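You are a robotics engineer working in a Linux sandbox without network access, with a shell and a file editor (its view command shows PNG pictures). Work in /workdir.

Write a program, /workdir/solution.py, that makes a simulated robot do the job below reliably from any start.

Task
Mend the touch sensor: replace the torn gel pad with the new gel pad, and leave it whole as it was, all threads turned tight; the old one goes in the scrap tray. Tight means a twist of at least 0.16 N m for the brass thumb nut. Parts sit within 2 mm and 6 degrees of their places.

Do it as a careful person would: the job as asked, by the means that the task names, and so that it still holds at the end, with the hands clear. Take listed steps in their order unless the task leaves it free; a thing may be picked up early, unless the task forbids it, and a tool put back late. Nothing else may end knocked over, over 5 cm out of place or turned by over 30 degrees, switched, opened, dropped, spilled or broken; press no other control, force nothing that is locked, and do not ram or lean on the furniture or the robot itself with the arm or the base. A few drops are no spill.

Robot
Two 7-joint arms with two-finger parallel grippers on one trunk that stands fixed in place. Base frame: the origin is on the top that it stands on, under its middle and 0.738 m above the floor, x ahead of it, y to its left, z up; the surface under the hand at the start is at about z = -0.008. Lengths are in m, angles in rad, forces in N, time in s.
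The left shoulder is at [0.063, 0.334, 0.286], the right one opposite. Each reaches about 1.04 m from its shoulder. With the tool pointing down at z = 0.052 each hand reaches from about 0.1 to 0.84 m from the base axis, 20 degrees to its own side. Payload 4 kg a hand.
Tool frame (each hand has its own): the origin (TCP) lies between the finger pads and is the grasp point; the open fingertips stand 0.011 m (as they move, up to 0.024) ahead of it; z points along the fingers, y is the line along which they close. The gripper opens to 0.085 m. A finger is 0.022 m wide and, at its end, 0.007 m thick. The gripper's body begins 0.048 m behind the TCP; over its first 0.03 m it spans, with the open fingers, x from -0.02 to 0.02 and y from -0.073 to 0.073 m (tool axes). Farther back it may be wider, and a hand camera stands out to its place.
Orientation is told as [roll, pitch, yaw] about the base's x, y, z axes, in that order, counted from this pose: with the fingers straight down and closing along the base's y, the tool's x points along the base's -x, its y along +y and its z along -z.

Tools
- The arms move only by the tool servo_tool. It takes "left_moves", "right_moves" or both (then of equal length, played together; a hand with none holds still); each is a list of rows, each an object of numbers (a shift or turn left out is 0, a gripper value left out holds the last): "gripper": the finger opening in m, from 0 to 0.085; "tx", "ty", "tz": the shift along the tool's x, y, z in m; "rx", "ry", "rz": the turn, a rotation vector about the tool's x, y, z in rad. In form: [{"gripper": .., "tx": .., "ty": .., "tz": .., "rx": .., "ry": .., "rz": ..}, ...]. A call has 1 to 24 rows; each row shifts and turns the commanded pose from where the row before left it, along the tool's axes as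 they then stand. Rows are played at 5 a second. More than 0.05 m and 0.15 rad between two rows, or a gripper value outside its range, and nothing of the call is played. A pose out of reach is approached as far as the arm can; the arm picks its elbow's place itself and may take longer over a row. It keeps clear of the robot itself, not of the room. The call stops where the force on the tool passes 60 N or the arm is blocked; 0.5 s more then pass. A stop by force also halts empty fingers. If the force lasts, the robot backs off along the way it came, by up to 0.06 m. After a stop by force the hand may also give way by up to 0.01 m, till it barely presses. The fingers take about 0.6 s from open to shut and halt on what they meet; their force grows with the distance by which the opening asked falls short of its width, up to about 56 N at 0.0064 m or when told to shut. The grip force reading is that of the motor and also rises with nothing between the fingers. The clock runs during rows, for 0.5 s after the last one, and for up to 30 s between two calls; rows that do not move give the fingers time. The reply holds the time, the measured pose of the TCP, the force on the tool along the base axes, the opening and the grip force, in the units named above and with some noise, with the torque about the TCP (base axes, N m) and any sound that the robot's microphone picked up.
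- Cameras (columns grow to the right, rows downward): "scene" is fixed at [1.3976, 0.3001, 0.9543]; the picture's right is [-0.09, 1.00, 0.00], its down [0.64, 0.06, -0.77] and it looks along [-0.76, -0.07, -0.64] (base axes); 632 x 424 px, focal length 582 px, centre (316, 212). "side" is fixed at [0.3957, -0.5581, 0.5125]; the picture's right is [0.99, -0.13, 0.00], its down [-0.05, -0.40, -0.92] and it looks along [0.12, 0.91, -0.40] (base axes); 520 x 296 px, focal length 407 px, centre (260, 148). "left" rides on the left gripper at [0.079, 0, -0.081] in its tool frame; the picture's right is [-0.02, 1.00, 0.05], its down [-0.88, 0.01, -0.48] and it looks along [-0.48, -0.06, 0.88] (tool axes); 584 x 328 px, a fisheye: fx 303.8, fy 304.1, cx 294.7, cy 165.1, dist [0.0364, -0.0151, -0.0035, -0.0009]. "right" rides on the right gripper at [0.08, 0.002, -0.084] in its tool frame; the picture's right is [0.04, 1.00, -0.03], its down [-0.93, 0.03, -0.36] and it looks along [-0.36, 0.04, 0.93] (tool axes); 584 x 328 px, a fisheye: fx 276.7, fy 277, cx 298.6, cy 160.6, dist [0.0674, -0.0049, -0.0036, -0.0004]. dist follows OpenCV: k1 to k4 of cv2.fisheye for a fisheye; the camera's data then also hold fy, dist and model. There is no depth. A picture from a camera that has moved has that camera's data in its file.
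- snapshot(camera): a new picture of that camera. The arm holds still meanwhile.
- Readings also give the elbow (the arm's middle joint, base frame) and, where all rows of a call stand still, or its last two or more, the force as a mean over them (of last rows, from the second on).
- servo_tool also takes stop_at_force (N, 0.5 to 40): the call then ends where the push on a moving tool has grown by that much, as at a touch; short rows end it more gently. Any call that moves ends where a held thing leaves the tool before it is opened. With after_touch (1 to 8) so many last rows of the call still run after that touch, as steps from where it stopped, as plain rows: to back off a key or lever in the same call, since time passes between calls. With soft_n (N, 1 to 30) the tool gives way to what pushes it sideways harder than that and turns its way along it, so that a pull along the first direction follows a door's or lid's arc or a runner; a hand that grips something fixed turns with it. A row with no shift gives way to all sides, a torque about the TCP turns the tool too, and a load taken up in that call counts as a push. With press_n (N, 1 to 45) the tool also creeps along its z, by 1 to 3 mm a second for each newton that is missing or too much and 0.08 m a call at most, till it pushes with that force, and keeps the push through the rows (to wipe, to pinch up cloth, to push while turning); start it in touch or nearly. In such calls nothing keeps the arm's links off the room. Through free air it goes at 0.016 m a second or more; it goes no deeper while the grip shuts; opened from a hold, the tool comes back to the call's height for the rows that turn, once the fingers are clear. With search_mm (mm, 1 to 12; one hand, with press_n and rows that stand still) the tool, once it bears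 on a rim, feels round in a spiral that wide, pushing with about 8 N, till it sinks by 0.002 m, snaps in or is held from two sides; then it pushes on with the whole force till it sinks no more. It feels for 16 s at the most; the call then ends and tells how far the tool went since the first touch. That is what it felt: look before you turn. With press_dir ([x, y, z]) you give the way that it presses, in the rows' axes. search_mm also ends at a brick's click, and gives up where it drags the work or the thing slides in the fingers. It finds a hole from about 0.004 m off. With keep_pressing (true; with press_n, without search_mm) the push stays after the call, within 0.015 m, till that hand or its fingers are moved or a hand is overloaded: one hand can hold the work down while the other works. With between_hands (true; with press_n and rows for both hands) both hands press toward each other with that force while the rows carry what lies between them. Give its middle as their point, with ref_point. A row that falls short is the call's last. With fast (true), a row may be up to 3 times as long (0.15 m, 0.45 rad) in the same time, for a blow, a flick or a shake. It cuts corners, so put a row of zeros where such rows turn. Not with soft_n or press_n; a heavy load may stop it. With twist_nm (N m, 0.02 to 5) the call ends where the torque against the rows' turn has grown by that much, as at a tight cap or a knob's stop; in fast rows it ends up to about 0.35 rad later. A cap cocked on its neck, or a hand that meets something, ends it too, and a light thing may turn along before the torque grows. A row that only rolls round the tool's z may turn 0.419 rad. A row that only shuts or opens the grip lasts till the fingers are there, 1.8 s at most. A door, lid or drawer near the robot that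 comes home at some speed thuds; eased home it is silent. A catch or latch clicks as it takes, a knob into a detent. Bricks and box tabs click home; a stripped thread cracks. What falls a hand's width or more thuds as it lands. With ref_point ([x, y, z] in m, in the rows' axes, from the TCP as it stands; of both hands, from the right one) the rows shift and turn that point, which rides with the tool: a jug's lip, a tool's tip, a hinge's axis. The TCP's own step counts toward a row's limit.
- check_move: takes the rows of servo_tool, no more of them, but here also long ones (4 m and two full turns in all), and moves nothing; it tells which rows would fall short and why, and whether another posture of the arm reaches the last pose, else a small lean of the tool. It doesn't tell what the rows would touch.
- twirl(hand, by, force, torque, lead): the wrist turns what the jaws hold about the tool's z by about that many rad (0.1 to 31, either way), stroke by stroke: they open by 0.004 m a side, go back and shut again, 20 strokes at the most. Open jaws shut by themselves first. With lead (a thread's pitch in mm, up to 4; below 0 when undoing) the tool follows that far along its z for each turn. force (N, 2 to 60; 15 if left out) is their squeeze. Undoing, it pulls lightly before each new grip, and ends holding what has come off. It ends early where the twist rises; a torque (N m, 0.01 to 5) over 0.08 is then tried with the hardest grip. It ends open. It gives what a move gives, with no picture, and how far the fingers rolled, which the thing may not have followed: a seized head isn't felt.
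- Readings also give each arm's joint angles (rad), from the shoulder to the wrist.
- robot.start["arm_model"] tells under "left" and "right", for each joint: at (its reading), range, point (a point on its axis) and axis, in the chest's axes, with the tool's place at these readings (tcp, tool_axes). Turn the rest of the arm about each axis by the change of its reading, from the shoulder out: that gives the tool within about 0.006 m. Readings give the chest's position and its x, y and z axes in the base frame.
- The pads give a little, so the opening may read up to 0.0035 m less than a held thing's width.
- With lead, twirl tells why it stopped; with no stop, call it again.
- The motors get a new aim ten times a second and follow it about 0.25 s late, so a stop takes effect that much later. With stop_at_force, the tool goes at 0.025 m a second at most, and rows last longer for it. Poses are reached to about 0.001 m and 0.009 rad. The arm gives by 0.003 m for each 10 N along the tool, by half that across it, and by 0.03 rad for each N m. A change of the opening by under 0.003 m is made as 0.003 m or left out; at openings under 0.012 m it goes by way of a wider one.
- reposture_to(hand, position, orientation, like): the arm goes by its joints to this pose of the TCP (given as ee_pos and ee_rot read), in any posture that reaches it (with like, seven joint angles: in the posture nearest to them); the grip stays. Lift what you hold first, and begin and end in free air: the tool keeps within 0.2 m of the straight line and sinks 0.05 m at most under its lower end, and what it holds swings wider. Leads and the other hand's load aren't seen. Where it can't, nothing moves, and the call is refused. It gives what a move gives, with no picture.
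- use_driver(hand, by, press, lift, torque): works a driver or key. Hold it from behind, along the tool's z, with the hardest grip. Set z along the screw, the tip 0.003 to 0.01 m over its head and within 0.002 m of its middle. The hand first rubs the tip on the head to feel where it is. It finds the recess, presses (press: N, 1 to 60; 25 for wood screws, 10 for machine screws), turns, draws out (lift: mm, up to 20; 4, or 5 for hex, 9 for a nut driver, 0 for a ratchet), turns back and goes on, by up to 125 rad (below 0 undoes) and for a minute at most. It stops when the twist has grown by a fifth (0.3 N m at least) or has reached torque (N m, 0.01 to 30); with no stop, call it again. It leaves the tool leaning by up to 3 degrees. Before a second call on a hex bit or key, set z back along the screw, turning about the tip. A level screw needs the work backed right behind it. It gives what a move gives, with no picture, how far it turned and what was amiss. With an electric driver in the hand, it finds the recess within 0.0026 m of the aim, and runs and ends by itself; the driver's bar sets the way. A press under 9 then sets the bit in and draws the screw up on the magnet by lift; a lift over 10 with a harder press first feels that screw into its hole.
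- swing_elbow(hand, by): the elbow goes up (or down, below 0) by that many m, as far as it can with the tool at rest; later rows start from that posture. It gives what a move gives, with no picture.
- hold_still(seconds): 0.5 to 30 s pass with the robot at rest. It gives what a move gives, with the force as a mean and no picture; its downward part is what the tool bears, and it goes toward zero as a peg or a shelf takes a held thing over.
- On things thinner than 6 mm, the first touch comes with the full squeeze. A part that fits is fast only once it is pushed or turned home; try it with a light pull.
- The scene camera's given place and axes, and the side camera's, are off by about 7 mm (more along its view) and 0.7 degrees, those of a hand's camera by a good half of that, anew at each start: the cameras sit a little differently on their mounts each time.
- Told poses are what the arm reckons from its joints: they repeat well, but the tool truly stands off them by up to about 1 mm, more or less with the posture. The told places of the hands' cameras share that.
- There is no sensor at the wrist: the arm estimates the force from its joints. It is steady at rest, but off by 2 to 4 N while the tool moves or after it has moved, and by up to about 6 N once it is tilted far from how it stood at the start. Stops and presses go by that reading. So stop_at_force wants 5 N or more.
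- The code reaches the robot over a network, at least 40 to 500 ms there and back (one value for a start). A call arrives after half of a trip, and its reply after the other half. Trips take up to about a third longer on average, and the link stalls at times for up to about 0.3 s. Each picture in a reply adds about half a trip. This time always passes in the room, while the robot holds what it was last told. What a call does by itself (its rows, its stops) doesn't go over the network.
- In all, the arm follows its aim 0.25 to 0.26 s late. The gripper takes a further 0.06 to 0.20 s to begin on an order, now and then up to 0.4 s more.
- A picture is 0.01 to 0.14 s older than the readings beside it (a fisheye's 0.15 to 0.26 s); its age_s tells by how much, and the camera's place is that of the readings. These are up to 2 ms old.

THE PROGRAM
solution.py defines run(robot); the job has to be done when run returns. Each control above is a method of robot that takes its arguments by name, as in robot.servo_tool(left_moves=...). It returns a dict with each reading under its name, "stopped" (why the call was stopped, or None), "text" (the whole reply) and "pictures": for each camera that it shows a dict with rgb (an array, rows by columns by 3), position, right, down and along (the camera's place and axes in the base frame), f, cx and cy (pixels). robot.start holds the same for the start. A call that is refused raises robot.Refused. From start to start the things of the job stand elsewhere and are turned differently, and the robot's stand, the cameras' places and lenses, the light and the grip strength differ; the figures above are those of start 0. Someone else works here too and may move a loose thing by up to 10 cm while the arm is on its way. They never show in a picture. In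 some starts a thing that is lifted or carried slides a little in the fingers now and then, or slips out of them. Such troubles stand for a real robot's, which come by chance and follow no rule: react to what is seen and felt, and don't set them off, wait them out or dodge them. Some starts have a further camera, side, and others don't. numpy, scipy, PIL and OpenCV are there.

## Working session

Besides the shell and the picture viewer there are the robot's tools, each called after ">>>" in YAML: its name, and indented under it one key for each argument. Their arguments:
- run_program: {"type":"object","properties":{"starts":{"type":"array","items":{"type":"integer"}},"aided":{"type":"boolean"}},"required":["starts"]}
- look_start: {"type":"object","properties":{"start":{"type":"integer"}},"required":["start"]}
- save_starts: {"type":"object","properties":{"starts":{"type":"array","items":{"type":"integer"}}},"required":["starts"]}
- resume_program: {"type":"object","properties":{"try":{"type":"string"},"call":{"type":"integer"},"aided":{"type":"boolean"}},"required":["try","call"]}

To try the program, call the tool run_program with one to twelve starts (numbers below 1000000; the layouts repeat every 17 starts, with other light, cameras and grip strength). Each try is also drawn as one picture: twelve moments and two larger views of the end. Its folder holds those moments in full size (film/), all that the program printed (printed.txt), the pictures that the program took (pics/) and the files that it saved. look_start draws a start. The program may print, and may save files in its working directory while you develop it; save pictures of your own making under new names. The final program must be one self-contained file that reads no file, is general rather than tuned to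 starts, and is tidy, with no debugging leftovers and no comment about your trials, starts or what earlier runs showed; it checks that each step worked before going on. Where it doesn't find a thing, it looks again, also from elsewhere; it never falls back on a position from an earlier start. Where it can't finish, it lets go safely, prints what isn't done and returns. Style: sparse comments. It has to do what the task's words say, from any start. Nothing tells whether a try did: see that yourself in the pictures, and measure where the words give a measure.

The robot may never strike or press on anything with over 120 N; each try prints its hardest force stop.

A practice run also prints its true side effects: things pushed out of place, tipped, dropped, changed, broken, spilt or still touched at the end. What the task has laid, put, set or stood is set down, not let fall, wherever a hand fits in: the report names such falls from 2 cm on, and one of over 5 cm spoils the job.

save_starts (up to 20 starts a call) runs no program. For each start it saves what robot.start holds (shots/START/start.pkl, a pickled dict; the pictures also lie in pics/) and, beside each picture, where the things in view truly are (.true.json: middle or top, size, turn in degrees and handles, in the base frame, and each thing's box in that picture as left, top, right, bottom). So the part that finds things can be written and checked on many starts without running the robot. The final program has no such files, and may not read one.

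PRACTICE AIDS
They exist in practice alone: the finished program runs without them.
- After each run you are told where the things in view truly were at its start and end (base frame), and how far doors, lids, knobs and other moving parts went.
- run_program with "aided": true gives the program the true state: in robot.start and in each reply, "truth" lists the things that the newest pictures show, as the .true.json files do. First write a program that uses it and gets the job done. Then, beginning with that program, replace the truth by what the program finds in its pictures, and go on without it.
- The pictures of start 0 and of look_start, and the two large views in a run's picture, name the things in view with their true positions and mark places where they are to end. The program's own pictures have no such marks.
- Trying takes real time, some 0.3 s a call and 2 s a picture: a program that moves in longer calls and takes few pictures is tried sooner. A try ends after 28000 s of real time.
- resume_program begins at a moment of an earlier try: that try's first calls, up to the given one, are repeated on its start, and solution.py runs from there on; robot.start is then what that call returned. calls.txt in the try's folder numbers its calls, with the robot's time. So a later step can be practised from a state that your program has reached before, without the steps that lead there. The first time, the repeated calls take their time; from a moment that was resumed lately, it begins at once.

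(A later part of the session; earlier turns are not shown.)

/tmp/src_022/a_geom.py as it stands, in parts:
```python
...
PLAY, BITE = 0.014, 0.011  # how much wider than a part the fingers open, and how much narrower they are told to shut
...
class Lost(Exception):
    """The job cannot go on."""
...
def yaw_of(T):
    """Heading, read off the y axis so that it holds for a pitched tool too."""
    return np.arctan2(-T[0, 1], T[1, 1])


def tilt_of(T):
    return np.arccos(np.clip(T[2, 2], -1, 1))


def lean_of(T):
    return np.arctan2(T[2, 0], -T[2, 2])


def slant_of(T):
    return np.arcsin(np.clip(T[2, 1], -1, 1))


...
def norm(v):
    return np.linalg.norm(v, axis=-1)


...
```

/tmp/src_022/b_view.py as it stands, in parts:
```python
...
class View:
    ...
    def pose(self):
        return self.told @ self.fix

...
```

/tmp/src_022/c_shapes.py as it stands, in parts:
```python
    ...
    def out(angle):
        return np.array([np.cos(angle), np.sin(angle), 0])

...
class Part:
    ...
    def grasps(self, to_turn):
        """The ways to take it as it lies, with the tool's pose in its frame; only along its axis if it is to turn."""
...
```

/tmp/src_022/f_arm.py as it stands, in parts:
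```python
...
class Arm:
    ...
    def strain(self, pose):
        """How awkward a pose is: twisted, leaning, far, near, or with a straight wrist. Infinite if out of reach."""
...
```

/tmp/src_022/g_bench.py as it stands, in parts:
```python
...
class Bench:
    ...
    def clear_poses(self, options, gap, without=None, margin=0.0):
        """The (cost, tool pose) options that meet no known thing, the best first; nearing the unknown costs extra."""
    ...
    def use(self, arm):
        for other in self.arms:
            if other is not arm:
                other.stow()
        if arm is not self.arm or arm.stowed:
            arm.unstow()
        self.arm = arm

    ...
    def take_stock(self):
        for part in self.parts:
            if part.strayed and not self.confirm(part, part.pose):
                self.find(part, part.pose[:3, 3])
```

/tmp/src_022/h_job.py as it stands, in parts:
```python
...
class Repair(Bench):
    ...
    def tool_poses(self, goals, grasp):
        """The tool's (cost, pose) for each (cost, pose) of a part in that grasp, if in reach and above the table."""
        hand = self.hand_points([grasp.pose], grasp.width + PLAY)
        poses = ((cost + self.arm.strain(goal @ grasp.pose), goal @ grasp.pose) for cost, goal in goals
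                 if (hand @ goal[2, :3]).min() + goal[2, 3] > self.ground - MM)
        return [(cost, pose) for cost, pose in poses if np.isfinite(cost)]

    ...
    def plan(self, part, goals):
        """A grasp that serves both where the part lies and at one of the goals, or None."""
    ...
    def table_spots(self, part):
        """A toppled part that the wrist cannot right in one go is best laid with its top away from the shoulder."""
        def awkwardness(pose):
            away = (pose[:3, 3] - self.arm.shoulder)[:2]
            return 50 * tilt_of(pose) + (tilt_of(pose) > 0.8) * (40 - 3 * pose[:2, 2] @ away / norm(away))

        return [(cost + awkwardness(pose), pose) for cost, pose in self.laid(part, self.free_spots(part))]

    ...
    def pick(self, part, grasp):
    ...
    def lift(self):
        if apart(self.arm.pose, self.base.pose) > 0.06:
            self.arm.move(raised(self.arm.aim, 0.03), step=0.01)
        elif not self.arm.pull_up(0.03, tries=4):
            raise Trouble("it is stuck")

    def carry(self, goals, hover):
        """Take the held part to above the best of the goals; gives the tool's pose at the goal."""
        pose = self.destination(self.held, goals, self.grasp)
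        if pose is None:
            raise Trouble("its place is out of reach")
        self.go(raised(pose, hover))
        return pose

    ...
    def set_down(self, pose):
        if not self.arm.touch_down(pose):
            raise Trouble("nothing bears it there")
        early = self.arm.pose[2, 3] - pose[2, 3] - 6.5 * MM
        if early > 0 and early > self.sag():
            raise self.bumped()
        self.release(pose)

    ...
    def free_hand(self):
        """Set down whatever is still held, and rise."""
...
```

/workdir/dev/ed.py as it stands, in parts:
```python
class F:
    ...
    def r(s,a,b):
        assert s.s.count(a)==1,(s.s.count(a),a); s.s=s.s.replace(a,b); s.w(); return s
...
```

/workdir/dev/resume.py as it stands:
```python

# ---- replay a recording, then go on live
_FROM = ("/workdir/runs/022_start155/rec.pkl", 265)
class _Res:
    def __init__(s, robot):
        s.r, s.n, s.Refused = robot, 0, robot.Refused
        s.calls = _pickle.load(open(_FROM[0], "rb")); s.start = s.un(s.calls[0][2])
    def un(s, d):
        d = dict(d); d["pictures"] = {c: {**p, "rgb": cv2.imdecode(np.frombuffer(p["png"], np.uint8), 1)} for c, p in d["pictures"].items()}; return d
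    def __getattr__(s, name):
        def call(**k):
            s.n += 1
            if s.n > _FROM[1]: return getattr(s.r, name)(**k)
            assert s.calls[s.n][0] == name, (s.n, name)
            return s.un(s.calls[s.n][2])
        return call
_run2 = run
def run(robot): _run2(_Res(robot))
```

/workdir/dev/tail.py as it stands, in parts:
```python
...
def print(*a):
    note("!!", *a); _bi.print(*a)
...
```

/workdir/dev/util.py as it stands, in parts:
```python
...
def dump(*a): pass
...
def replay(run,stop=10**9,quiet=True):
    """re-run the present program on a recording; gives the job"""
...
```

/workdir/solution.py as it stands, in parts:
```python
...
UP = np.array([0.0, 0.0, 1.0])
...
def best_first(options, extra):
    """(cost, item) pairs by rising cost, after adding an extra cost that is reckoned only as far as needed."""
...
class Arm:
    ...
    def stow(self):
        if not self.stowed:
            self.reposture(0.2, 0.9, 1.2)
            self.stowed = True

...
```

>>> resume_program:
  try: "022_start155"
  call: 265
  aided: true

```text
start 155: the program ran to its end; ended at 842 s after 32 calls; force stops 0; side effects: none; picture: runs/023_start155/film.png
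truly, at the start (base frame, m): new gel pad middle [0.054, 0.07, 0.01], turned -155.0 degrees; dust hood middle [0.162, -0.005, 0.079], turned 130.0 degrees; scrap tray top [0.271, -0.175, 0.001], turned 157.0 degrees; scrap tray middle [0.271, -0.175, 0.011], turned 157.0 degrees
truly, at the end (base frame, m): new gel pad middle [0.07, 0.045, 0.014], turned -125.0 degrees; light ring middle [0.238, 0.099, 0.002], turned 130.0 degrees; clamp plate middle [0.417, -0.125, 0.002], turned 130.0 degrees; brass thumb nut middle [0.297, -0.065, 0.005], turned -66.0 degrees; brass thumb nut middle [0.283, 0.009, 0.005], turned 166.0 degrees; dust hood middle [0.102, -0.141, 0.032], turned 130.0 degrees; torn gel pad middle [0.271, -0.175, 0.014], turned 127.0 degrees; scrap tray top [0.271, -0.175, 0.001], turned 157.0 degrees; leaflet middle [-0.126, -0.12, 0.128], turned 126.0 degrees; scrap tray middle [0.271, -0.175, 0.011], turned 157.0 degrees
second thumb nut: stopped in row 10 (left hand): the held thing left the tool; the commanded pose is now the measured one
new gel pad: stopped in row 4 (left hand): the held thing left the tool; the commanded pose is now the measured one
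Stopped: the new gel pad cannot be grasped where it lies. Not done: fit the new gel pad; fit the light ring; fit the clamp plate; fit the second thumb nut; fit the first thumb nut; fit the dust hood.
wall 701
```

```bash
cd /workdir; python3 - <<'E'
import sys; sys.path.insert(0,'dev')
from ed import F
F('h_job.py').r("itertools.islice(best_first(options, hindrance), 30):","itertools.islice(best_first(options, hindrance), 400):")
E
cat dev/ed.py; python3 dev/build.py /workdir/dev/resume.py; grep -n "hindrance), " solution.py
```

```text
class F:
    def __init__(s,n): s.p='/workdir/src/'+n; s.s=open(s.p).read()
    def r(s,a,b):
        assert s.s.count(a)==1,(s.s.count(a),a); s.s=s.s.replace(a,b); s.w(); return s
    def cut(s,a,b,new=''):
        i=s.s.index(a); j=s.s.index(b,i+1); old=s.s[i:j]; s.s=s.s[:i]+new+s.s[j:]; s.w(); return old
    def w(s): open(s.p,'w').write(s.s)
1763 lines
1382:        for _, (grasp, here, _) in itertools.islice(best_first(options, hindrance), 400):
```

>>> resume_program:
  try: "022_start155"
  call: 265
  aided: true

```text
start 155: the program ran to its end; ended at 844 s after 54 calls; force stops 0; side effects: none; picture: runs/024_start155/film.png
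truly, at the start (base frame, m): new gel pad middle [0.054, 0.07, 0.01], turned -155.0 degrees; dust hood middle [0.162, -0.005, 0.079], turned 130.0 degrees; scrap tray top [0.271, -0.175, 0.001], turned 157.0 degrees; scrap tray middle [0.271, -0.175, 0.011], turned 157.0 degrees
truly, at the end (base frame, m): new gel pad middle [0.07, 0.045, 0.014], turned -125.0 degrees; light ring middle [0.238, 0.099, 0.002], turned 130.0 degrees; clamp plate middle [0.417, -0.125, 0.002], turned 130.0 degrees; brass thumb nut middle [0.297, -0.065, 0.005], turned -66.0 degrees; brass thumb nut middle [0.283, 0.009, 0.005], turned 166.0 degrees; dust hood middle [0.102, -0.141, 0.032], turned 130.0 degrees; torn gel pad middle [0.271, -0.175, 0.014], turned 127.0 degrees; scrap tray top [0.271, -0.175, 0.001], turned 157.0 degrees; leaflet middle [-0.126, -0.12, 0.128], turned 126.0 degrees; scrap tray middle [0.271, -0.175, 0.011], turned 157.0 degrees
second thumb nut: stopped in row 10 (left hand): the held thing left the tool; the commanded pose is now the measured one
new gel pad: stopped in row 4 (left hand): the held thing left the tool; the commanded pose is now the measured one
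Stopped: the new gel pad cannot be grasped where it lies. Not done: fit the new gel pad; fit the light ring; fit the clamp plate; fit the second thumb nut; fit the first thumb nut; fit the dust hood.
wall 82
```

```bash
cd /workdir; tail -25 runs/024_start155/log.txt | cut -c1-230; cat > dev/t22.py <<'E'
import sys; sys.path.insert(0,'/workdir/dev')
import util
from util import *
job=replay('022_start155',265)
pickle.dump({p.name:(p.pose,p.seat,p.scale) for p in job.parts}|{'table':job.table.__dict__,'tray':job.tray},open('/tmp/j155.pkl','wb'))
part=job.new; print(part.pose, tilt_of(part.pose))
n=0
rows=[]
for g in part.grasps(False):
    T=part.pose@g.pose; s=job.arm.strain(T)
    if T[2,2]>-0.4: continue
    here=job.tool_poses([(0,part.pose)],g)
    c=next(job.clear_poses([(0,T)],g.width+PLAY,part),[np.inf])[0]
    rows.append((round(g.width*1000),round(np.degrees(yaw_of(T))),round(lean_of(T),2),round(slant_of(T),2),round(g.cost,1),round(s,1),len(here),c,round(job.arms[1].strain(T),1),T[:3,3]))
for r in sorted(rows,key=lambda r:r[:5]):
    if r[4] in(0,4) : print(*r)
E
python3 dev/t22.py
```

```text
[294  804.1]    check left hand would fall short: row 7, 8, 9, 10, 11, 12, 13, 14 (row 7: the arm would meet the robot's body; short by 0.001 m and 0.105 rad; no clear post [0.0667 0.0475 0.0407]
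[295  804.1]    check left hand would fall short: row 7, 8, 9, 10, 11, 12, 13, 14 (row 7: the arm would meet the robot's body; short by 0.001 m and 0.105 rad; no clear post [0.0662 0.0478 0.046 ]
[296  804.1]    check left hand would fall short: row 7, 8, 9, 10, 11, 12, 13, 14 (row 7: the arm would meet the robot's body; short by 0.001 m and 0.087 rad; no clear post [0.0712 0.0443 0.0359]
[297  804.1]    check left hand would fall short: row 7, 8, 9, 10, 11, 12, 13, 14 (row 7: the arm would meet the robot's body; short by 0.001 m and 0.087 rad; no clear post [0.0707 0.0446 0.0412]
[298  804.1]    check left hand would fall short: row 7, 8, 9, 10, 11, 12, 13, 14 (row 7: the arm would meet the robot's body; short by 0.001 m and 0.122 rad; no clear post [0.0626 0.0504 0.0402]
[299  804.1]    check left hand would fall short: row 7, 8, 9, 10, 11, 12, 13, 14 (row 7: the arm would meet the robot's body; short by 0.001 m and 0.122 rad; no clear post [0.0622 0.0507 0.0455]
[300  804.1]    check left hand would fall short: row 3, 4 (row 3: the arm would meet the robot's body; short by 0.012 m and 0.105 rad; no clear posture reaches the last po [0.0631 0.0501 0.0349]
[301  804.1]    check left hand would fall short: row 7, 8, 9, 10, 11, 12, 13, 14 (row 7: the arm would meet the robot's body; short by 0.001 m and 0.122 rad; no clear post [0.0631 0.0501 0.0349]
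[302  804.1]    check left hand would fall short: row 5, 6, 7 (row 5: the arm would meet the robot's body; short by 0.015 m and 0.227 rad; no clear posture reaches the last [0.0586 0.0459 0.0398]
[303  804.1]    check left hand would fall short: row 5, 6, 7 (row 5: the arm would meet the robot's body; short by 0.016 m and 0.244 rad; no clear posture reaches the last [0.0563 0.0459 0.0446]
[304  804.1]    check left hand would fall short: row 5, 6, 7 (row 5: the arm would meet the robot's body; short by 0.015 m and 0.227 rad; no clear posture reaches the last [0.0609 0.046  0.035 ]
[305  804.1]    check left hand would fall short: row 5, 6, 7 (row 5: the arm would meet the robot's body; short by 0.013 m and 0.192 rad; no clear posture reaches the last [0.0634 0.0502 0.0363]
[306  804.1]    check left hand would fall short: row 5, 6, 7 (row 5: the arm would meet the robot's body; short by 0.014 m and 0.209 rad; no clear posture reaches the last [0.061  0.0501 0.0411]
[307  804.1]    check left hand would fall short: row 5, 6, 7 (row 5: the arm would meet the robot's body; short by 0.013 m and 0.209 rad; no clear posture reaches the last [0.0587 0.0501 0.0459]
[308  804.1]    check left hand would fall short: row 5, 6, 7 (row 5: the arm would meet the robot's body; short by 0.016 m and 0.244 rad; no clear posture reaches the last [0.0585 0.0418 0.0338]
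[309  804.1]    check left hand would fall short: row 5, 6, 7 (row 5: the arm would meet the robot's body; short by 0.017 m and 0.244 rad; no clear posture reaches the last [0.0562 0.0417 0.0386]
[310  804.1]    check left hand would fall short: row 5, 6, 7 (row 5: the arm would meet the robot's body; short by 0.017 m and 0.244 rad; no clear posture reaches the last [0.0539 0.0417 0.0434]
[311  804.1]    check left hand would fall short: row 4, 5, 6, 7 (row 4: the arm would meet the robot's body; short by 0.003 m and 0.14 rad; no clear posture reaches the la [0.0608 0.0462 0.0357]
[312  804.1]    check left hand would fall short: row 4, 5, 6, 7 (row 4: the arm would meet the robot's body; short by 0.003 m and 0.14 rad; no clear posture reaches the la [0.0561 0.041  0.0377]
[313  804.1]    check left hand would fall short: row 4, 5, 6, 7 (row 4: the arm would meet the robot's body; short by 0.002 m and 0.14 rad; no clear posture reaches the la [0.0532 0.0397 0.042 ]
[314  804.1]    check left hand would fall short: row 4, 5, 6, 7 (row 4: the arm would meet the robot's body; short by 0.003 m and 0.14 rad; no clear posture reaches the la [0.0543 0.0369 0.0353]
[315  804.1]    check left hand would fall short: row 4, 5, 6, 7 (row 4: the arm would meet the robot's body; short by 0.003 m and 0.14 rad; no clear posture reaches the la [0.0579 0.045  0.04  ]
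[316  804.1]    check left hand would fall short: row 4, 5, 6, 7 (row 4: the arm would meet the robot's body; short by 0.002 m and 0.14 rad; no clear posture reaches the la [0.055  0.0438 0.0443]
[317  804.1]    check left hand would fall short: row 4, 5, 6, 7 (row 4: the arm would meet the robot's body; short by 0.002 m and 0.14 rad; no clear posture reaches the la [0.0514 0.0357 0.0396]
[317  804.1] !! Stopped: the new gel pad cannot be grasped where it lies. Not done: fit the new gel pad; fit the light ring; fit the clamp plate; fit the second thumb nut; fit the first thumb nut; fit the dust hood.
second thumb nut: stopped in row 10 (left hand): the held thing left the tool; the commanded pose is now the measured one
new gel pad: stopped in row 4 (left hand): the held thing left the tool; the commanded pose is now the measured one
replay ended 266 check_move
[[ 0.5798  0.7603  0.2927  0.0668]
 [ 0.8147 -0.5425 -0.2047  0.0475]
 [ 0.0031  0.3572 -0.934   0.0248]
 [ 0.      0.      0.      1.    ]] 2.7763251025875912
34 -126 -1.04 0.37 0.0 inf 0 inf inf [0.0748 0.0605 0.0274]
34 -126 -1.04 0.37 4.0 inf 0 inf inf [0.0775 0.0616 0.0234]
34 -126 -1.04 0.37 4.0 inf 0 inf inf [0.0721 0.0593 0.0315]
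34 -126 -0.78 0.37 0.0 inf 0 inf 4.7 [0.0721 0.0589 0.0308]
34 -126 -0.78 0.37 4.0 inf 0 inf 4.7 [0.0752 0.0611 0.0275]
34 -126 -0.78 0.37 4.0 inf 0 inf 4.7 [0.069  0.0568 0.0341]
34 -126 -0.52 0.37 0.0 inf 0 0.0 3.9 [0.0692 0.0565 0.0334]
34 -126 -0.52 0.37 4.0 inf 0 inf 3.9 [0.0724 0.0595 0.0311]
34 -126 -0.52 0.37 4.0 inf 0 0.0 3.9 [0.0659 0.0535 0.0358]
34 -126 -0.26 0.37 0.0 inf 0 0.0 3.2 [0.0662 0.0534 0.0351]
34 -126 -0.26 0.37 4.0 inf 0 0.0 3.2 [0.0694 0.0571 0.0339]
34 -126 -0.26 0.37 4.0 inf 0 0.0 3.2 [0.063  0.0498 0.0363]
34 -126 0.0 0.37 0.0 inf 0 0.0 2.5 [0.0634 0.0498 0.0356]
34 -126 0.0 0.37 4.0 inf 0 0.0 2.5 [0.0663 0.0539 0.0356]
34 -126 0.0 0.37 4.0 inf 0 0.0 2.5 [0.0605 0.0458 0.0356]
34 -126 0.27 0.37 0.0 inf 0 80.0 3.5 [0.0609 0.046  0.035 ]
34 -126 0.27 0.37 4.0 inf 0 80.0 3.4 [0.0634 0.0502 0.0363]
34 -126 0.27 0.37 4.0 inf 0 100.0 3.5 [0.0585 0.0418 0.0338]
34 -126 0.53 0.37 0.0 inf 0 inf 4.9 [0.059  0.0422 0.0334]
34 -126 0.53 0.37 4.0 inf 0 160.0 4.8 [0.0608 0.0462 0.0357]
34 -126 0.53 0.37 4.0 inf 0 inf 4.9 [0.0572 0.0382 0.031 ]
34 -126 0.79 0.37 0.0 inf 0 inf inf [0.0577 0.0387 0.0308]
34 -126 0.79 0.37 4.0 inf 0 240.0 inf [0.0587 0.0423 0.0341]
34 -126 0.79 0.37 4.0 inf 0 inf inf [0.0567 0.0351 0.0274]
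34 -126 1.05 0.37 0.0 inf 0 inf inf [0.0571 0.0356 0.0273]
34 -126 1.05 0.37 4.0 inf 0 inf inf [0.0573 0.0386 0.0314]
34 -126 1.05 0.37 4.0 inf 0 inf inf [0.057  0.0327 0.0233]
34 54 -1.05 -0.37 0.0 5.4 0 inf 8.1 [0.0571 0.0356 0.0273]
34 54 -1.05 -0.37 4.0 5.4 0 inf 8.0 [0.057  0.0327 0.0233]
34 54 -1.05 -0.37 4.0 5.4 0 inf 8.1 [0.0573 0.0386 0.0314]
34 54 -0.79 -0.37 0.0 4.6 0 inf 7.4 [0.0577 0.0387 0.0308]
34 54 -0.79 -0.37 4.0 4.6 0 inf 7.3 [0.0567 0.0351 0.0274]
34 54 -0.79 -0.37 4.0 4.6 0 inf 7.4 [0.0587 0.0423 0.0341]
34 54 -0.53 -0.37 0.0 3.8 1 inf 6.2 [0.059  0.0422 0.0334]
34 54 -0.53 -0.37 4.0 3.8 0 inf 6.2 [0.0572 0.0382 0.031 ]
34 54 -0.53 -0.37 4.0 3.8 1 220.0 6.2 [0.0608 0.0462 0.0357]
34 54 -0.27 -0.37 0.0 3.0 1 180.0 5.4 [0.0609 0.046  0.035 ]
34 54 -0.27 -0.37 4.0 3.0 1 200.0 5.3 [0.0585 0.0418 0.0338]
34 54 -0.27 -0.37 4.0 3.0 1 180.0 5.4 [0.0634 0.0502 0.0363]
34 54 -0.0 -0.37 0.0 inf 0 120.0 4.9 [0.0634 0.0498 0.0356]
34 54 -0.0 -0.37 4.0 inf 0 140.0 4.9 [0.0605 0.0458 0.0356]
34 54 -0.0 -0.37 4.0 inf 0 120.0 4.9 [0.0663 0.0539 0.0356]
34 54 0.26 -0.37 0.0 inf 0 60.0 inf [0.0662 0.0534 0.0351]
34 54 0.26 -0.37 4.0 inf 0 60.0 inf [0.063  0.0498 0.0363]
34 54 0.26 -0.37 4.0 inf 0 40.0 inf [0.0694 0.0571 0.0339]
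34 54 0.52 -0.37 0.0 inf 0 0.0 inf [0.0692 0.0565 0.0334]
34 54 0.52 -0.37 4.0 inf 0 0.0 inf [0.0659 0.0535 0.0358]
34 54 0.52 -0.37 4.0 inf 0 inf inf [0.0724 0.0595 0.0311]
34 54 0.78 -0.37 0.0 inf 0 inf inf [0.0721 0.0589 0.0308]
34 54 0.78 -0.37 4.0 inf 0 0.0 inf [0.069  0.0568 0.0341]
34 54 0.78 -0.37 4.0 inf 0 inf inf [0.0752 0.0611 0.0275]
34 54 1.04 -0.37 0.0 inf 0 inf inf [0.0748 0.0605 0.0274]
34 54 1.04 -0.37 4.0 inf 0 inf inf [0.0721 0.0593 0.0315]
34 54 1.04 -0.37 4.0 inf 0 inf inf [0.0775 0.0616 0.0234]
44 -35 -1.15 0.0 4.0 4.6 0 inf inf [0.0564 0.0549 0.0258]
44 -35 -0.89 0.0 4.0 inf 0 inf 2.9 [0.0582 0.0536 0.0295]
44 -35 -0.63 0.0 4.0 inf 0 80.0 2.1 [0.0607 0.0518 0.0324]
44 -35 -0.37 0.0 4.0 inf 0 40.0 1.4 [0.0638 0.0496 0.0344]
44 -35 -0.1 0.0 4.0 4.4 1 20.0 0.7 [0.0671 0.0472 0.0354]
44 -35 0.16 0.0 4.0 4.8 1 20.0 1.7 [0.0706 0.0447 0.0353]
44 -35 0.42 0.0 4.0 inf 0 0.0 4.3 [0.0739 0.0423 0.0341]
44 -35 0.68 0.0 4.0 inf 0 inf inf [0.0769 0.0402 0.0319]
44 -35 0.94 0.0 4.0 inf 0 inf inf [0.0793 0.0386 0.0288]
44 145 -0.94 -0.0 4.0 3.0 0 inf 4.8 [0.0793 0.0386 0.0288]
44 145 -0.68 -0.0 4.0 2.2 1 inf 4.4 [0.0769 0.0402 0.0319]
44 145 -0.42 -0.0 4.0 1.5 1 inf 3.6 [0.0739 0.0423 0.0341]
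44 145 -0.16 -0.0 4.0 0.8 1 20.0 3.2 [0.0706 0.0447 0.0353]
44 145 0.1 -0.0 4.0 2.7 1 20.0 2.8 [0.0671 0.0472 0.0354]
44 145 0.37 -0.0 4.0 inf 0 40.0 5.9 [0.0638 0.0496 0.0344]
44 145 0.63 -0.0 4.0 inf 0 80.0 inf [0.0607 0.0518 0.0324]
44 145 0.89 -0.0 4.0 inf 0 120.0 inf [0.0582 0.0536 0.0295]
44 145 1.15 -0.0 4.0 inf 0 160.0 inf [0.0564 0.0549 0.0258]
```

```bash
cd /workdir; python3 - <<'E'
import sys; sys.path.insert(0,'dev')
from ed import F
g=F('g_bench.py')
g.r("self.arm = self.table = self.tray = self.held = self.grasp = None","self.arm = self.main_arm = self.table = self.tray = self.held = self.grasp = None")
g.r("""            self.use(min(self.arms, key=lambda arm: abs(norm((place - arm.shoulder)[:2]) - 0.45)))
""","""            self.main_arm = min(self.arms, key=lambda arm: abs(norm((place - arm.shoulder)[:2]) - 0.45))
            self.use(self.main_arm)
""")
h=F('h_job.py')
h.r("""    def bring(self, part, goals, put, done):
""",'''    def fetch(self, part):
        """Have the other arm lay the part where the main one can take it."""
        spots = self.table_spots(part)
        self.use(next(arm for arm in self.arms if arm is not self.main_arm))
        grasp = self.plan(part, spots)
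        if grasp is None:
            raise Lost(f"the {part.name} cannot be grasped where it lies")
        self.pick(part, grasp)
        self.lift()
        self.set_down(self.carry(spots, 0.025))

    def bring(self, part, goals, put, done):
''')
h.r("""                self.take_stock()
                if placed""","""                self.use(self.main_arm)
                self.take_stock()
                if placed""")
h.r("""                if grasp is None:
                    raise Lost(f"the {part.name} cannot be grasped where it lies")
                self.inspect""","""                if grasp is None:
                    self.fetch(part)
                    continue
                self.inspect""")
E
python3 dev/build.py /workdir/dev/resume.py; python3 dev/lint.py
```

```text
1777 lines
```

>>> resume_program:
  try: "022_start155"
  call: 265
  aided: true

```text
start 155: the program ran to its end; ended at 1527 s after 266 calls; force stops 0; side effects: none; picture: runs/025_start155/film.png
truly, at the start (base frame, m): new gel pad middle [0.054, 0.07, 0.01], turned -155.0 degrees; dust hood middle [0.162, -0.005, 0.079], turned 130.0 degrees; scrap tray top [0.271, -0.175, 0.001], turned 157.0 degrees; scrap tray middle [0.271, -0.175, 0.011], turned 157.0 degrees
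truly, at the end (base frame, m): new gel pad middle [0.162, -0.006, 0.063], turned 130.0 degrees; light ring middle [0.163, -0.006, 0.059], turned 130.0 degrees; clamp plate middle [0.163, -0.005, 0.067], turned 130.0 degrees; brass thumb nut middle [0.188, -0.036, 0.079], turned -66.0 degrees; brass thumb nut middle [0.137, 0.025, 0.079], turned 150.0 degrees; dust hood middle [0.162, -0.005, 0.079], turned 130.0 degrees; torn gel pad middle [0.271, -0.175, 0.014], turned 127.0 degrees; scrap tray top [0.271, -0.175, 0.001], turned 157.0 degrees; scrap tray middle [0.271, -0.175, 0.011], turned 157.0 degrees; leaflet middle [-0.126, -0.12, 0.128], turned 126.0 degrees
second thumb nut: stopped in row 10 (left hand): the held thing left the tool; the commanded pose is now the measured one
new gel pad: stopped in row 4 (left hand): the held thing left the tool; the commanded pose is now the measured one
The sensor is mended, and the torn pad is in the scrap tray.
wall 675
```

```bash
cd /workdir; awk 'NR>1' runs/025_start155/log.txt | sed -n '/\[317/,$p' | cut -c1-200 | grep -v "  check" | head -70
```

```text
[319  847.0]    reposture left [1.4, -0.105, -0.133, 1.002, -0.049, 1.044, 0.03] 
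[320  848.9]    reposture right [0.218, 0.161, -0.035, 1.319, 0.005, 1.461, -0.002] 
[335  874.8]    grip 0.0340 46.1000 0.0340 [-0.3 -0.4  0.3] twist -0.5800 -0.5200 0.3700 [ 9.  0. -9.]
[341  889.2]    touch at 1.4000 [-0.2 -0.1]
[342  890.5]    touch at 1.4000 [-0.2  0.1]
[346  902.2]    reposture right [1.004, -0.105, -0.18, 1.0, -0.065, 1.045, 0.035] 
[347  904.2]    reposture left [1.578, 0.157, -0.002, 1.325, -0.002, 1.457, 0.002] 
[351  909.8]    likeliest 1 new gel pad [((0.96), ([ 0.3577, -0.018 ,  0.0179]), 110), ((0.96), ([ 0.3577, -0.018 ,  0.0179]), 110), ((0.96), ([ 0.3506, -0.0092,  0.0222]), 69)]
[356  917.1]    likeliest 2 new gel pad [((0.83), ([ 0.3578, -0.018 ,  0.0182]), 110), ((0.83), ([ 0.3578, -0.018 ,  0.0182]), 110), ((0.83), ([ 0.3578, -0.018 ,  0.0182]), 110)]
[356  917.1]    confirm new gel pad [ 0.3506 -0.0094  0.0224] [129.6423 110.2776]
[362  931.0]    grip 0.0340 46.4000 0.0340 [-0.3 -0.1  0.2] twist -0.0100 -0.6200 0.0100 [17.  0. 11.]
[371  950.6]    touch at 2.3000 [0.  0.1]
[372  951.8]    touch at 2.4000 [ 0.  -0.2]
[380  965.6]    likeliest 1 new gel pad [((0.88), ([ 0.3578, -0.0379,  0.0118]), 8), ((0.88), ([ 0.3577, -0.038 ,  0.0119]), 8), ((0.82), ([ 0.3573, -0.0381,  0.0109]), 12)]
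[384  971.8]    likeliest 2 new gel pad [((0.82), ([ 0.3577, -0.0377,  0.0111]), 10), ((0.72), ([ 0.3593, -0.0366,  0.0117]), 10), ((0.72), ([ 0.359 , -0.0366,  0.0109]), 10)]
[384  971.8]    confirm new gel pad [ 0.3573 -0.0359 -0.0028] [-139.7544    0.    ]
[390  980.5] inspect new gel pad [0.98 0.95 0.92] [ 0.3576 -0.0357 -0.0028] [-0.4  0.   0. ] -0.4000
[394  988.3]    grip 0.0340 47.0000 0.0340 [ 0.3 -0.5 -0.6] twist -1.5600 -0.0000 -0.0000 [ 0.  0. 28.]
[399  995.2]    in hand [0.77 0.73 0.69] 1.1000 2.3000
[401 1002.4]    touch at 3.0000 [-0.1  0.1]
[402 1003.8]    touch at 3.0000 [-0.1  0. ]
[403 1012.4]    press 12 {'search_mm': 3} [ 0.161  -0.0048  0.0797] : it sank and bears again, or is held from [': [-0.0016, 0.0005, -0.0027]\nchest position: [0.0, -0.0, 0.2856]\nchest axes: [[1.0, 0
[408 1016.6] inspect new gel pad [1.   0.97 0.94] [ 0.1617 -0.0046  0.0507] [0.5 0.6 0. ] -0.0000
[408 1016.6] === bring light ring put_on_seat
[414 1021.0] inspect light ring [0.94 0.91 0.88] [ 0.238   0.0993 -0.0028] [-0.1  0.3  0. ] 0.1000
[418 1028.4]    grip 0.0520 48.7000 0.0520 [ 0.   0.3 -0.2] twist 0.0300 -0.2000 0.0000 [-4.  0. 24.]
[422 1032.1]    in hand [0.71 0.67 0.63] 0.1000 0.8000
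[423 1037.7]    touch at 7.6000 [-0.1  0. ]
[424 1040.0]    touch at -0.8000 [ 0.3 -0.3]
[429 1044.3] inspect light ring [0.88 0.85 0.82] [ 0.1634 -0.0053  0.0542] [-0.1 -0.3  0. ] 0.0000
[429 1044.3] === bring clamp plate put_on_seat
[436 1050.0] inspect clamp plate [1.   0.97 0.94] [ 0.4178 -0.1242 -0.0028] [ 0.1 -0.1  0. ] 0.0000
[440 1057.6]    grip 0.0520 49.2000 0.0520 [ 0.  -0.2 -0.3] twist 0.0300 0.0000 0.0000 [ 0.  0. 22.]
[445 1062.7]    in hand [0.75 0.71 0.67] -0.5000 0.4000
[446 1068.4]    touch at -0.4000 [-0.2  0.1]
[451 1072.5] inspect clamp plate [0.99 0.95 0.92] [ 0.163  -0.0052  0.0632] [-0.5 -0.2  0. ] 0.1000
[451 1072.5] === bring second thumb nut put_on_seat
[457 1077.1] inspect second thumb nut [0.96 0.93 0.9 ] [ 0.2837  0.0097 -0.0028] [0.2 0.  0. ] 0.0000
[461 1084.5]    grip 0.0220 44.7000 0.0220 [-0.2 -0.2  0.1] twist 0.0800 0.0000 0.0000 [ 0.  0. 26.]
[465 1088.5]    in hand [0.94 0.9  0.86] 1.2000 -0.1000
[466 1092.1]    touch at 5.2000 [-0.4  0.1]
[467 1113.0]    twirl {'by': 5.0, 'lead': 1.0, 'torque': 0.26, 'force': 30} [0.1365 0.0257 0.1016] 0.0324  : 4.992 | 
[469 1172.8]    twirl {'by': 12.5, 'lead': 1.0, 'torque': 0.26, 'force': 30} [0.1369 0.0256 0.1005] 0.0324  : 12.497
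[471 1232.5]    twirl {'by': 12.5, 'lead': 1.0, 'torque': 0.26, 'force': 30} [0.1367 0.0255 0.1016] 0.0324  : 12.497
[473 1274.9]    twirl {'by': 12.5, 'lead': 1.0, 'torque': 0.26, 'force': 30} [0.1373 0.0255 0.1023] 0.0324 the twist at the wrist rose to the torque asked for : 7.435 | 
[479 1282.7] inspect second thumb nut [0.99 0.96 0.93] [0.1371 0.0257 0.0711] [-0.   0.  -0.1] -0.0000
[479 1282.7] === bring first thumb nut put_on_seat
[485 1287.1] inspect first thumb nut [0.97 0.94 0.91] [ 0.2976 -0.0644 -0.0028] [ 0.4 -0.2  0. ] 0.0000
[489 1294.5]    grip 0.0220 45.8000 0.0220 [-0.2  0.6 -0.1] twist -0.1100 0.0000 0.0000 [ 0.  0. 26.]
[493 1298.1]    in hand [0.87 0.83 0.79] 0.8000 -0.4000
[494 1301.7]    touch at 5.4000 [-0.3 -0.1]
[495 1322.6]    twirl {'by': 5.0, 'lead': 1.0, 'torque': 0.26, 'force': 30} [ 0.188  -0.036   0.1026] 0.0328  : 4.992 | 
[497 1382.2]    twirl {'by': 12.5, 'lead': 1.0, 'torque': 0.26, 'force': 30} [ 0.188  -0.0363  0.1002] 0.0328  : 12.497
[499 1441.6]    twirl {'by': 12.5, 'lead': 1.0, 'torque': 0.26, 'force': 30} [ 0.1888 -0.0361  0.1011] 0.0328  : 12.497
[501 1483.8]    twirl {'by': 12.5, 'lead': 1.0, 'torque': 0.26, 'force': 30} [ 0.1878 -0.0356  0.1023] 0.0331 the twist at the wrist rose to the torque asked for : 7.54 | s
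[507 1492.2] inspect first thumb nut [0.98 0.95 0.92] [ 0.1883 -0.0358  0.0705] [ 0.   0.  -0.7] -0.0000
[507 1492.2] === bring dust hood put_on_seat
[513 1496.0] inspect dust hood [0.94 0.91 0.88] [ 0.1027 -0.1404 -0.0028] [-0.1 -0.2  0. ] -0.1000
[516 1501.9]    grip 0.0160 49.1000 0.0160 [ 0.   0.  -0.3] twist 0.6000 0.0000 0.0000 [ 0.  0. 75.]
[520 1505.7]    in hand [0.76 0.72 0.68] 0.5000 1.0000
[522 1514.8]    touch at 0.3000 [ 0.3 -0.2]
[523 1517.0]    HEARD : snap | stops so far: 1
[523 1517.0]    press 20 {} [ 0.1627 -0.0056  0.1196]  []
[524 1519.2]    press 3 {} [ 0.1627 -0.0056  0.1197]  []
[529 1523.9] inspect dust hood [0.96 0.93 0.9 ] [ 0.163  -0.0047  0.0452] [ 0.5 -1.   0. ] 0.2000
[529 1523.9] !! The sensor is mended, and the torn pad is in the scrap tray.
```

View /workdir/runs/025_start155/film.png

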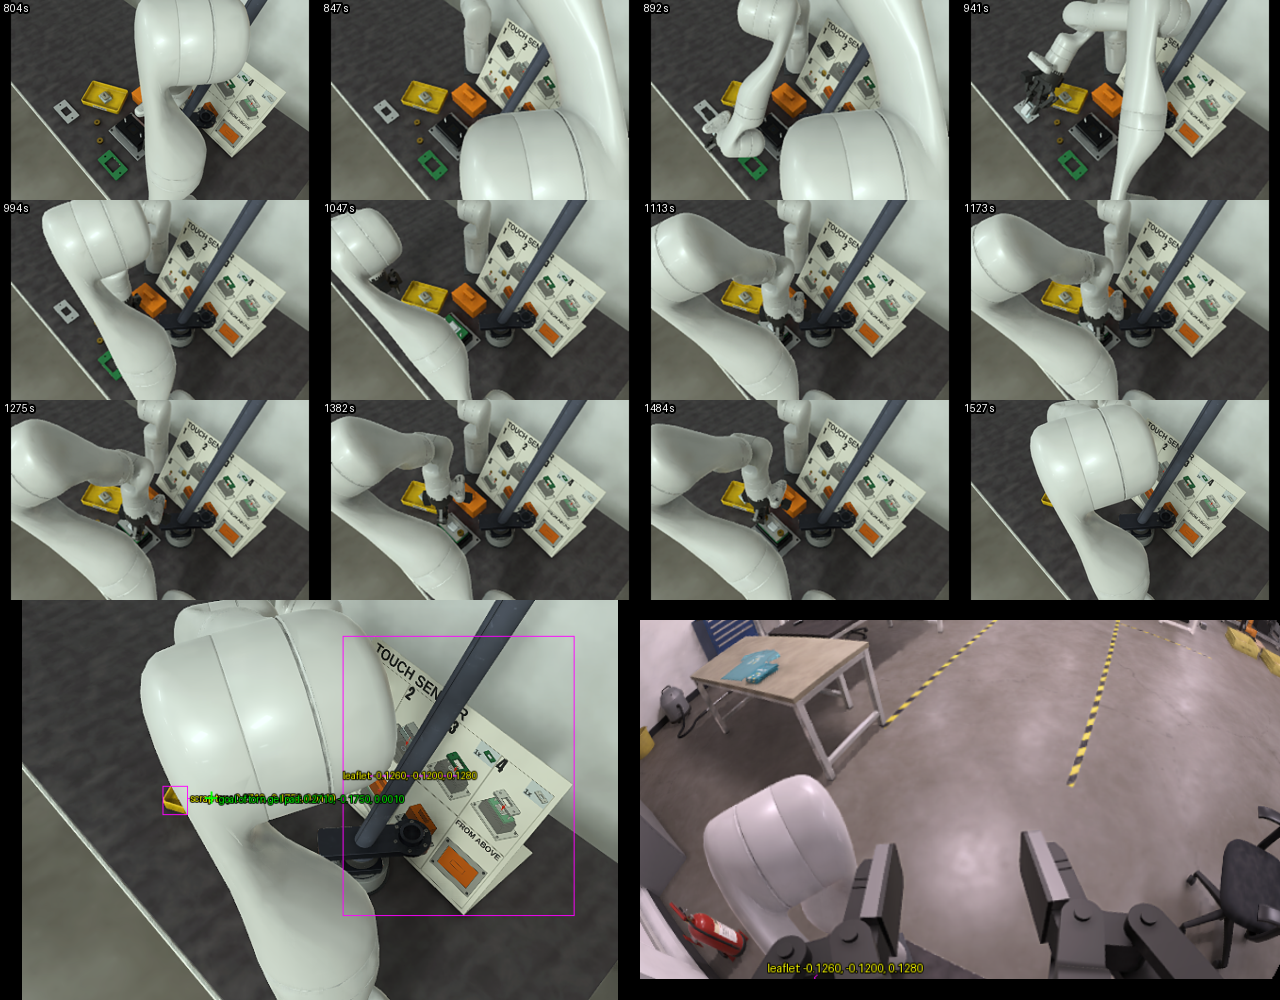

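```bash
cd /workdir; python3 - <<'E'
import sys; sys.path.insert(0,'dev')
from ed import F
h=F('h_job.py')
h.r("""    try:
        job.free_hand()
    except (Trouble, robot.Refused) as reason:
        print(f"The hand could not be drawn back: {reason}.")""","""    try:
        job.free_hand()
        for arm in job.arms:
            arm.stow()
    except (Trouble, robot.Refused) as reason:
        print(f"The hands could not be drawn back: {reason}.")""")
c=F('c_shapes.py')
c.r("""    return [[*radius * out(a) + z * UP, *out(a - np.pi / 24), *out(a + np.pi / 24)] for a in all_round(24) for z in heights]""",
"""    return [[*radius * out(a) + z * UP, *out(a - np.pi / 24), *out(a + np.pi / 24)]
            for a in all_round(24) for z in heights]""")
E
python3 dev/build.py final; python3 dev/lint.py; awk 'length>120{print FILENAME": "FNR": "length}' solution.py; grep -n "note(\|dump(" solution.py; grep -n "#" solution.py; tail -c 200 solution.py | od -c | tail -3
```

```text
1700 lines
unused run
16:PLAY, BITE = 0.014, 0.011  # how much wider than a part the fingers open, and how much narrower they are told to shut
28:# ---------------------------------------------------------------- geometry
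186:# ---------------------------------------------------------------- cameras
258:# ---------------------------------------------------------------- part models
309:# In mm at scale 1, from the middle of each part's foot.
310:#   tips: height of the fingertips in the grip     grips: x, y, heading in degrees, width, cost
311:#   seat: height of the foot in the whole sensor   proud: any higher over its seat, and it has caught
312:#   tilts: how it may lie after a fall             pivots: grips for righting it, with their place in full
429:# ---------------------------------------------------------------- fitting the models to pictures
544:# ---------------------------------------------------------------- finding things
716:        # What is not bare table may rise like the leaflet does, which leans away from the sensor.
735:# ---------------------------------------------------------------- the arms
862:        # Rows add to the commanded pose, which the readings only scatter around.
931:# ---------------------------------------------------------------- the bench: what is where, and ways across it
1047:    # ------------------------------------------------------------ the sensor
1147:    # ------------------------------------------------------------ loose things
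1158:        # The top certainly spans what stands on it.
1162:        # The robot stands amid the top, so its edge is on the sensor's other side. A dropped hood rolls that far.
1332:# ---------------------------------------------------------------- the repair
1375:    # ------------------------------------------------------------ goals
1414:    # ------------------------------------------------------------ handling
1555:    # ------------------------------------------------------------ the nuts
1570:                # At the end of its thread the nut may want a firmer pull than the twirl gives.
1591:    # ------------------------------------------------------------ the steps
0000260   d   r   a   w   n       b   a   c   k   :       {   r   e   a
0000300   s   o   n   }   .   "   )  \n
0000310
```

```bash
cd /workdir; rm -rf /tmp/src_026; cp -r src /tmp/src_026; cp solution.py /tmp/final_026.py
```

```text
(no output)
```

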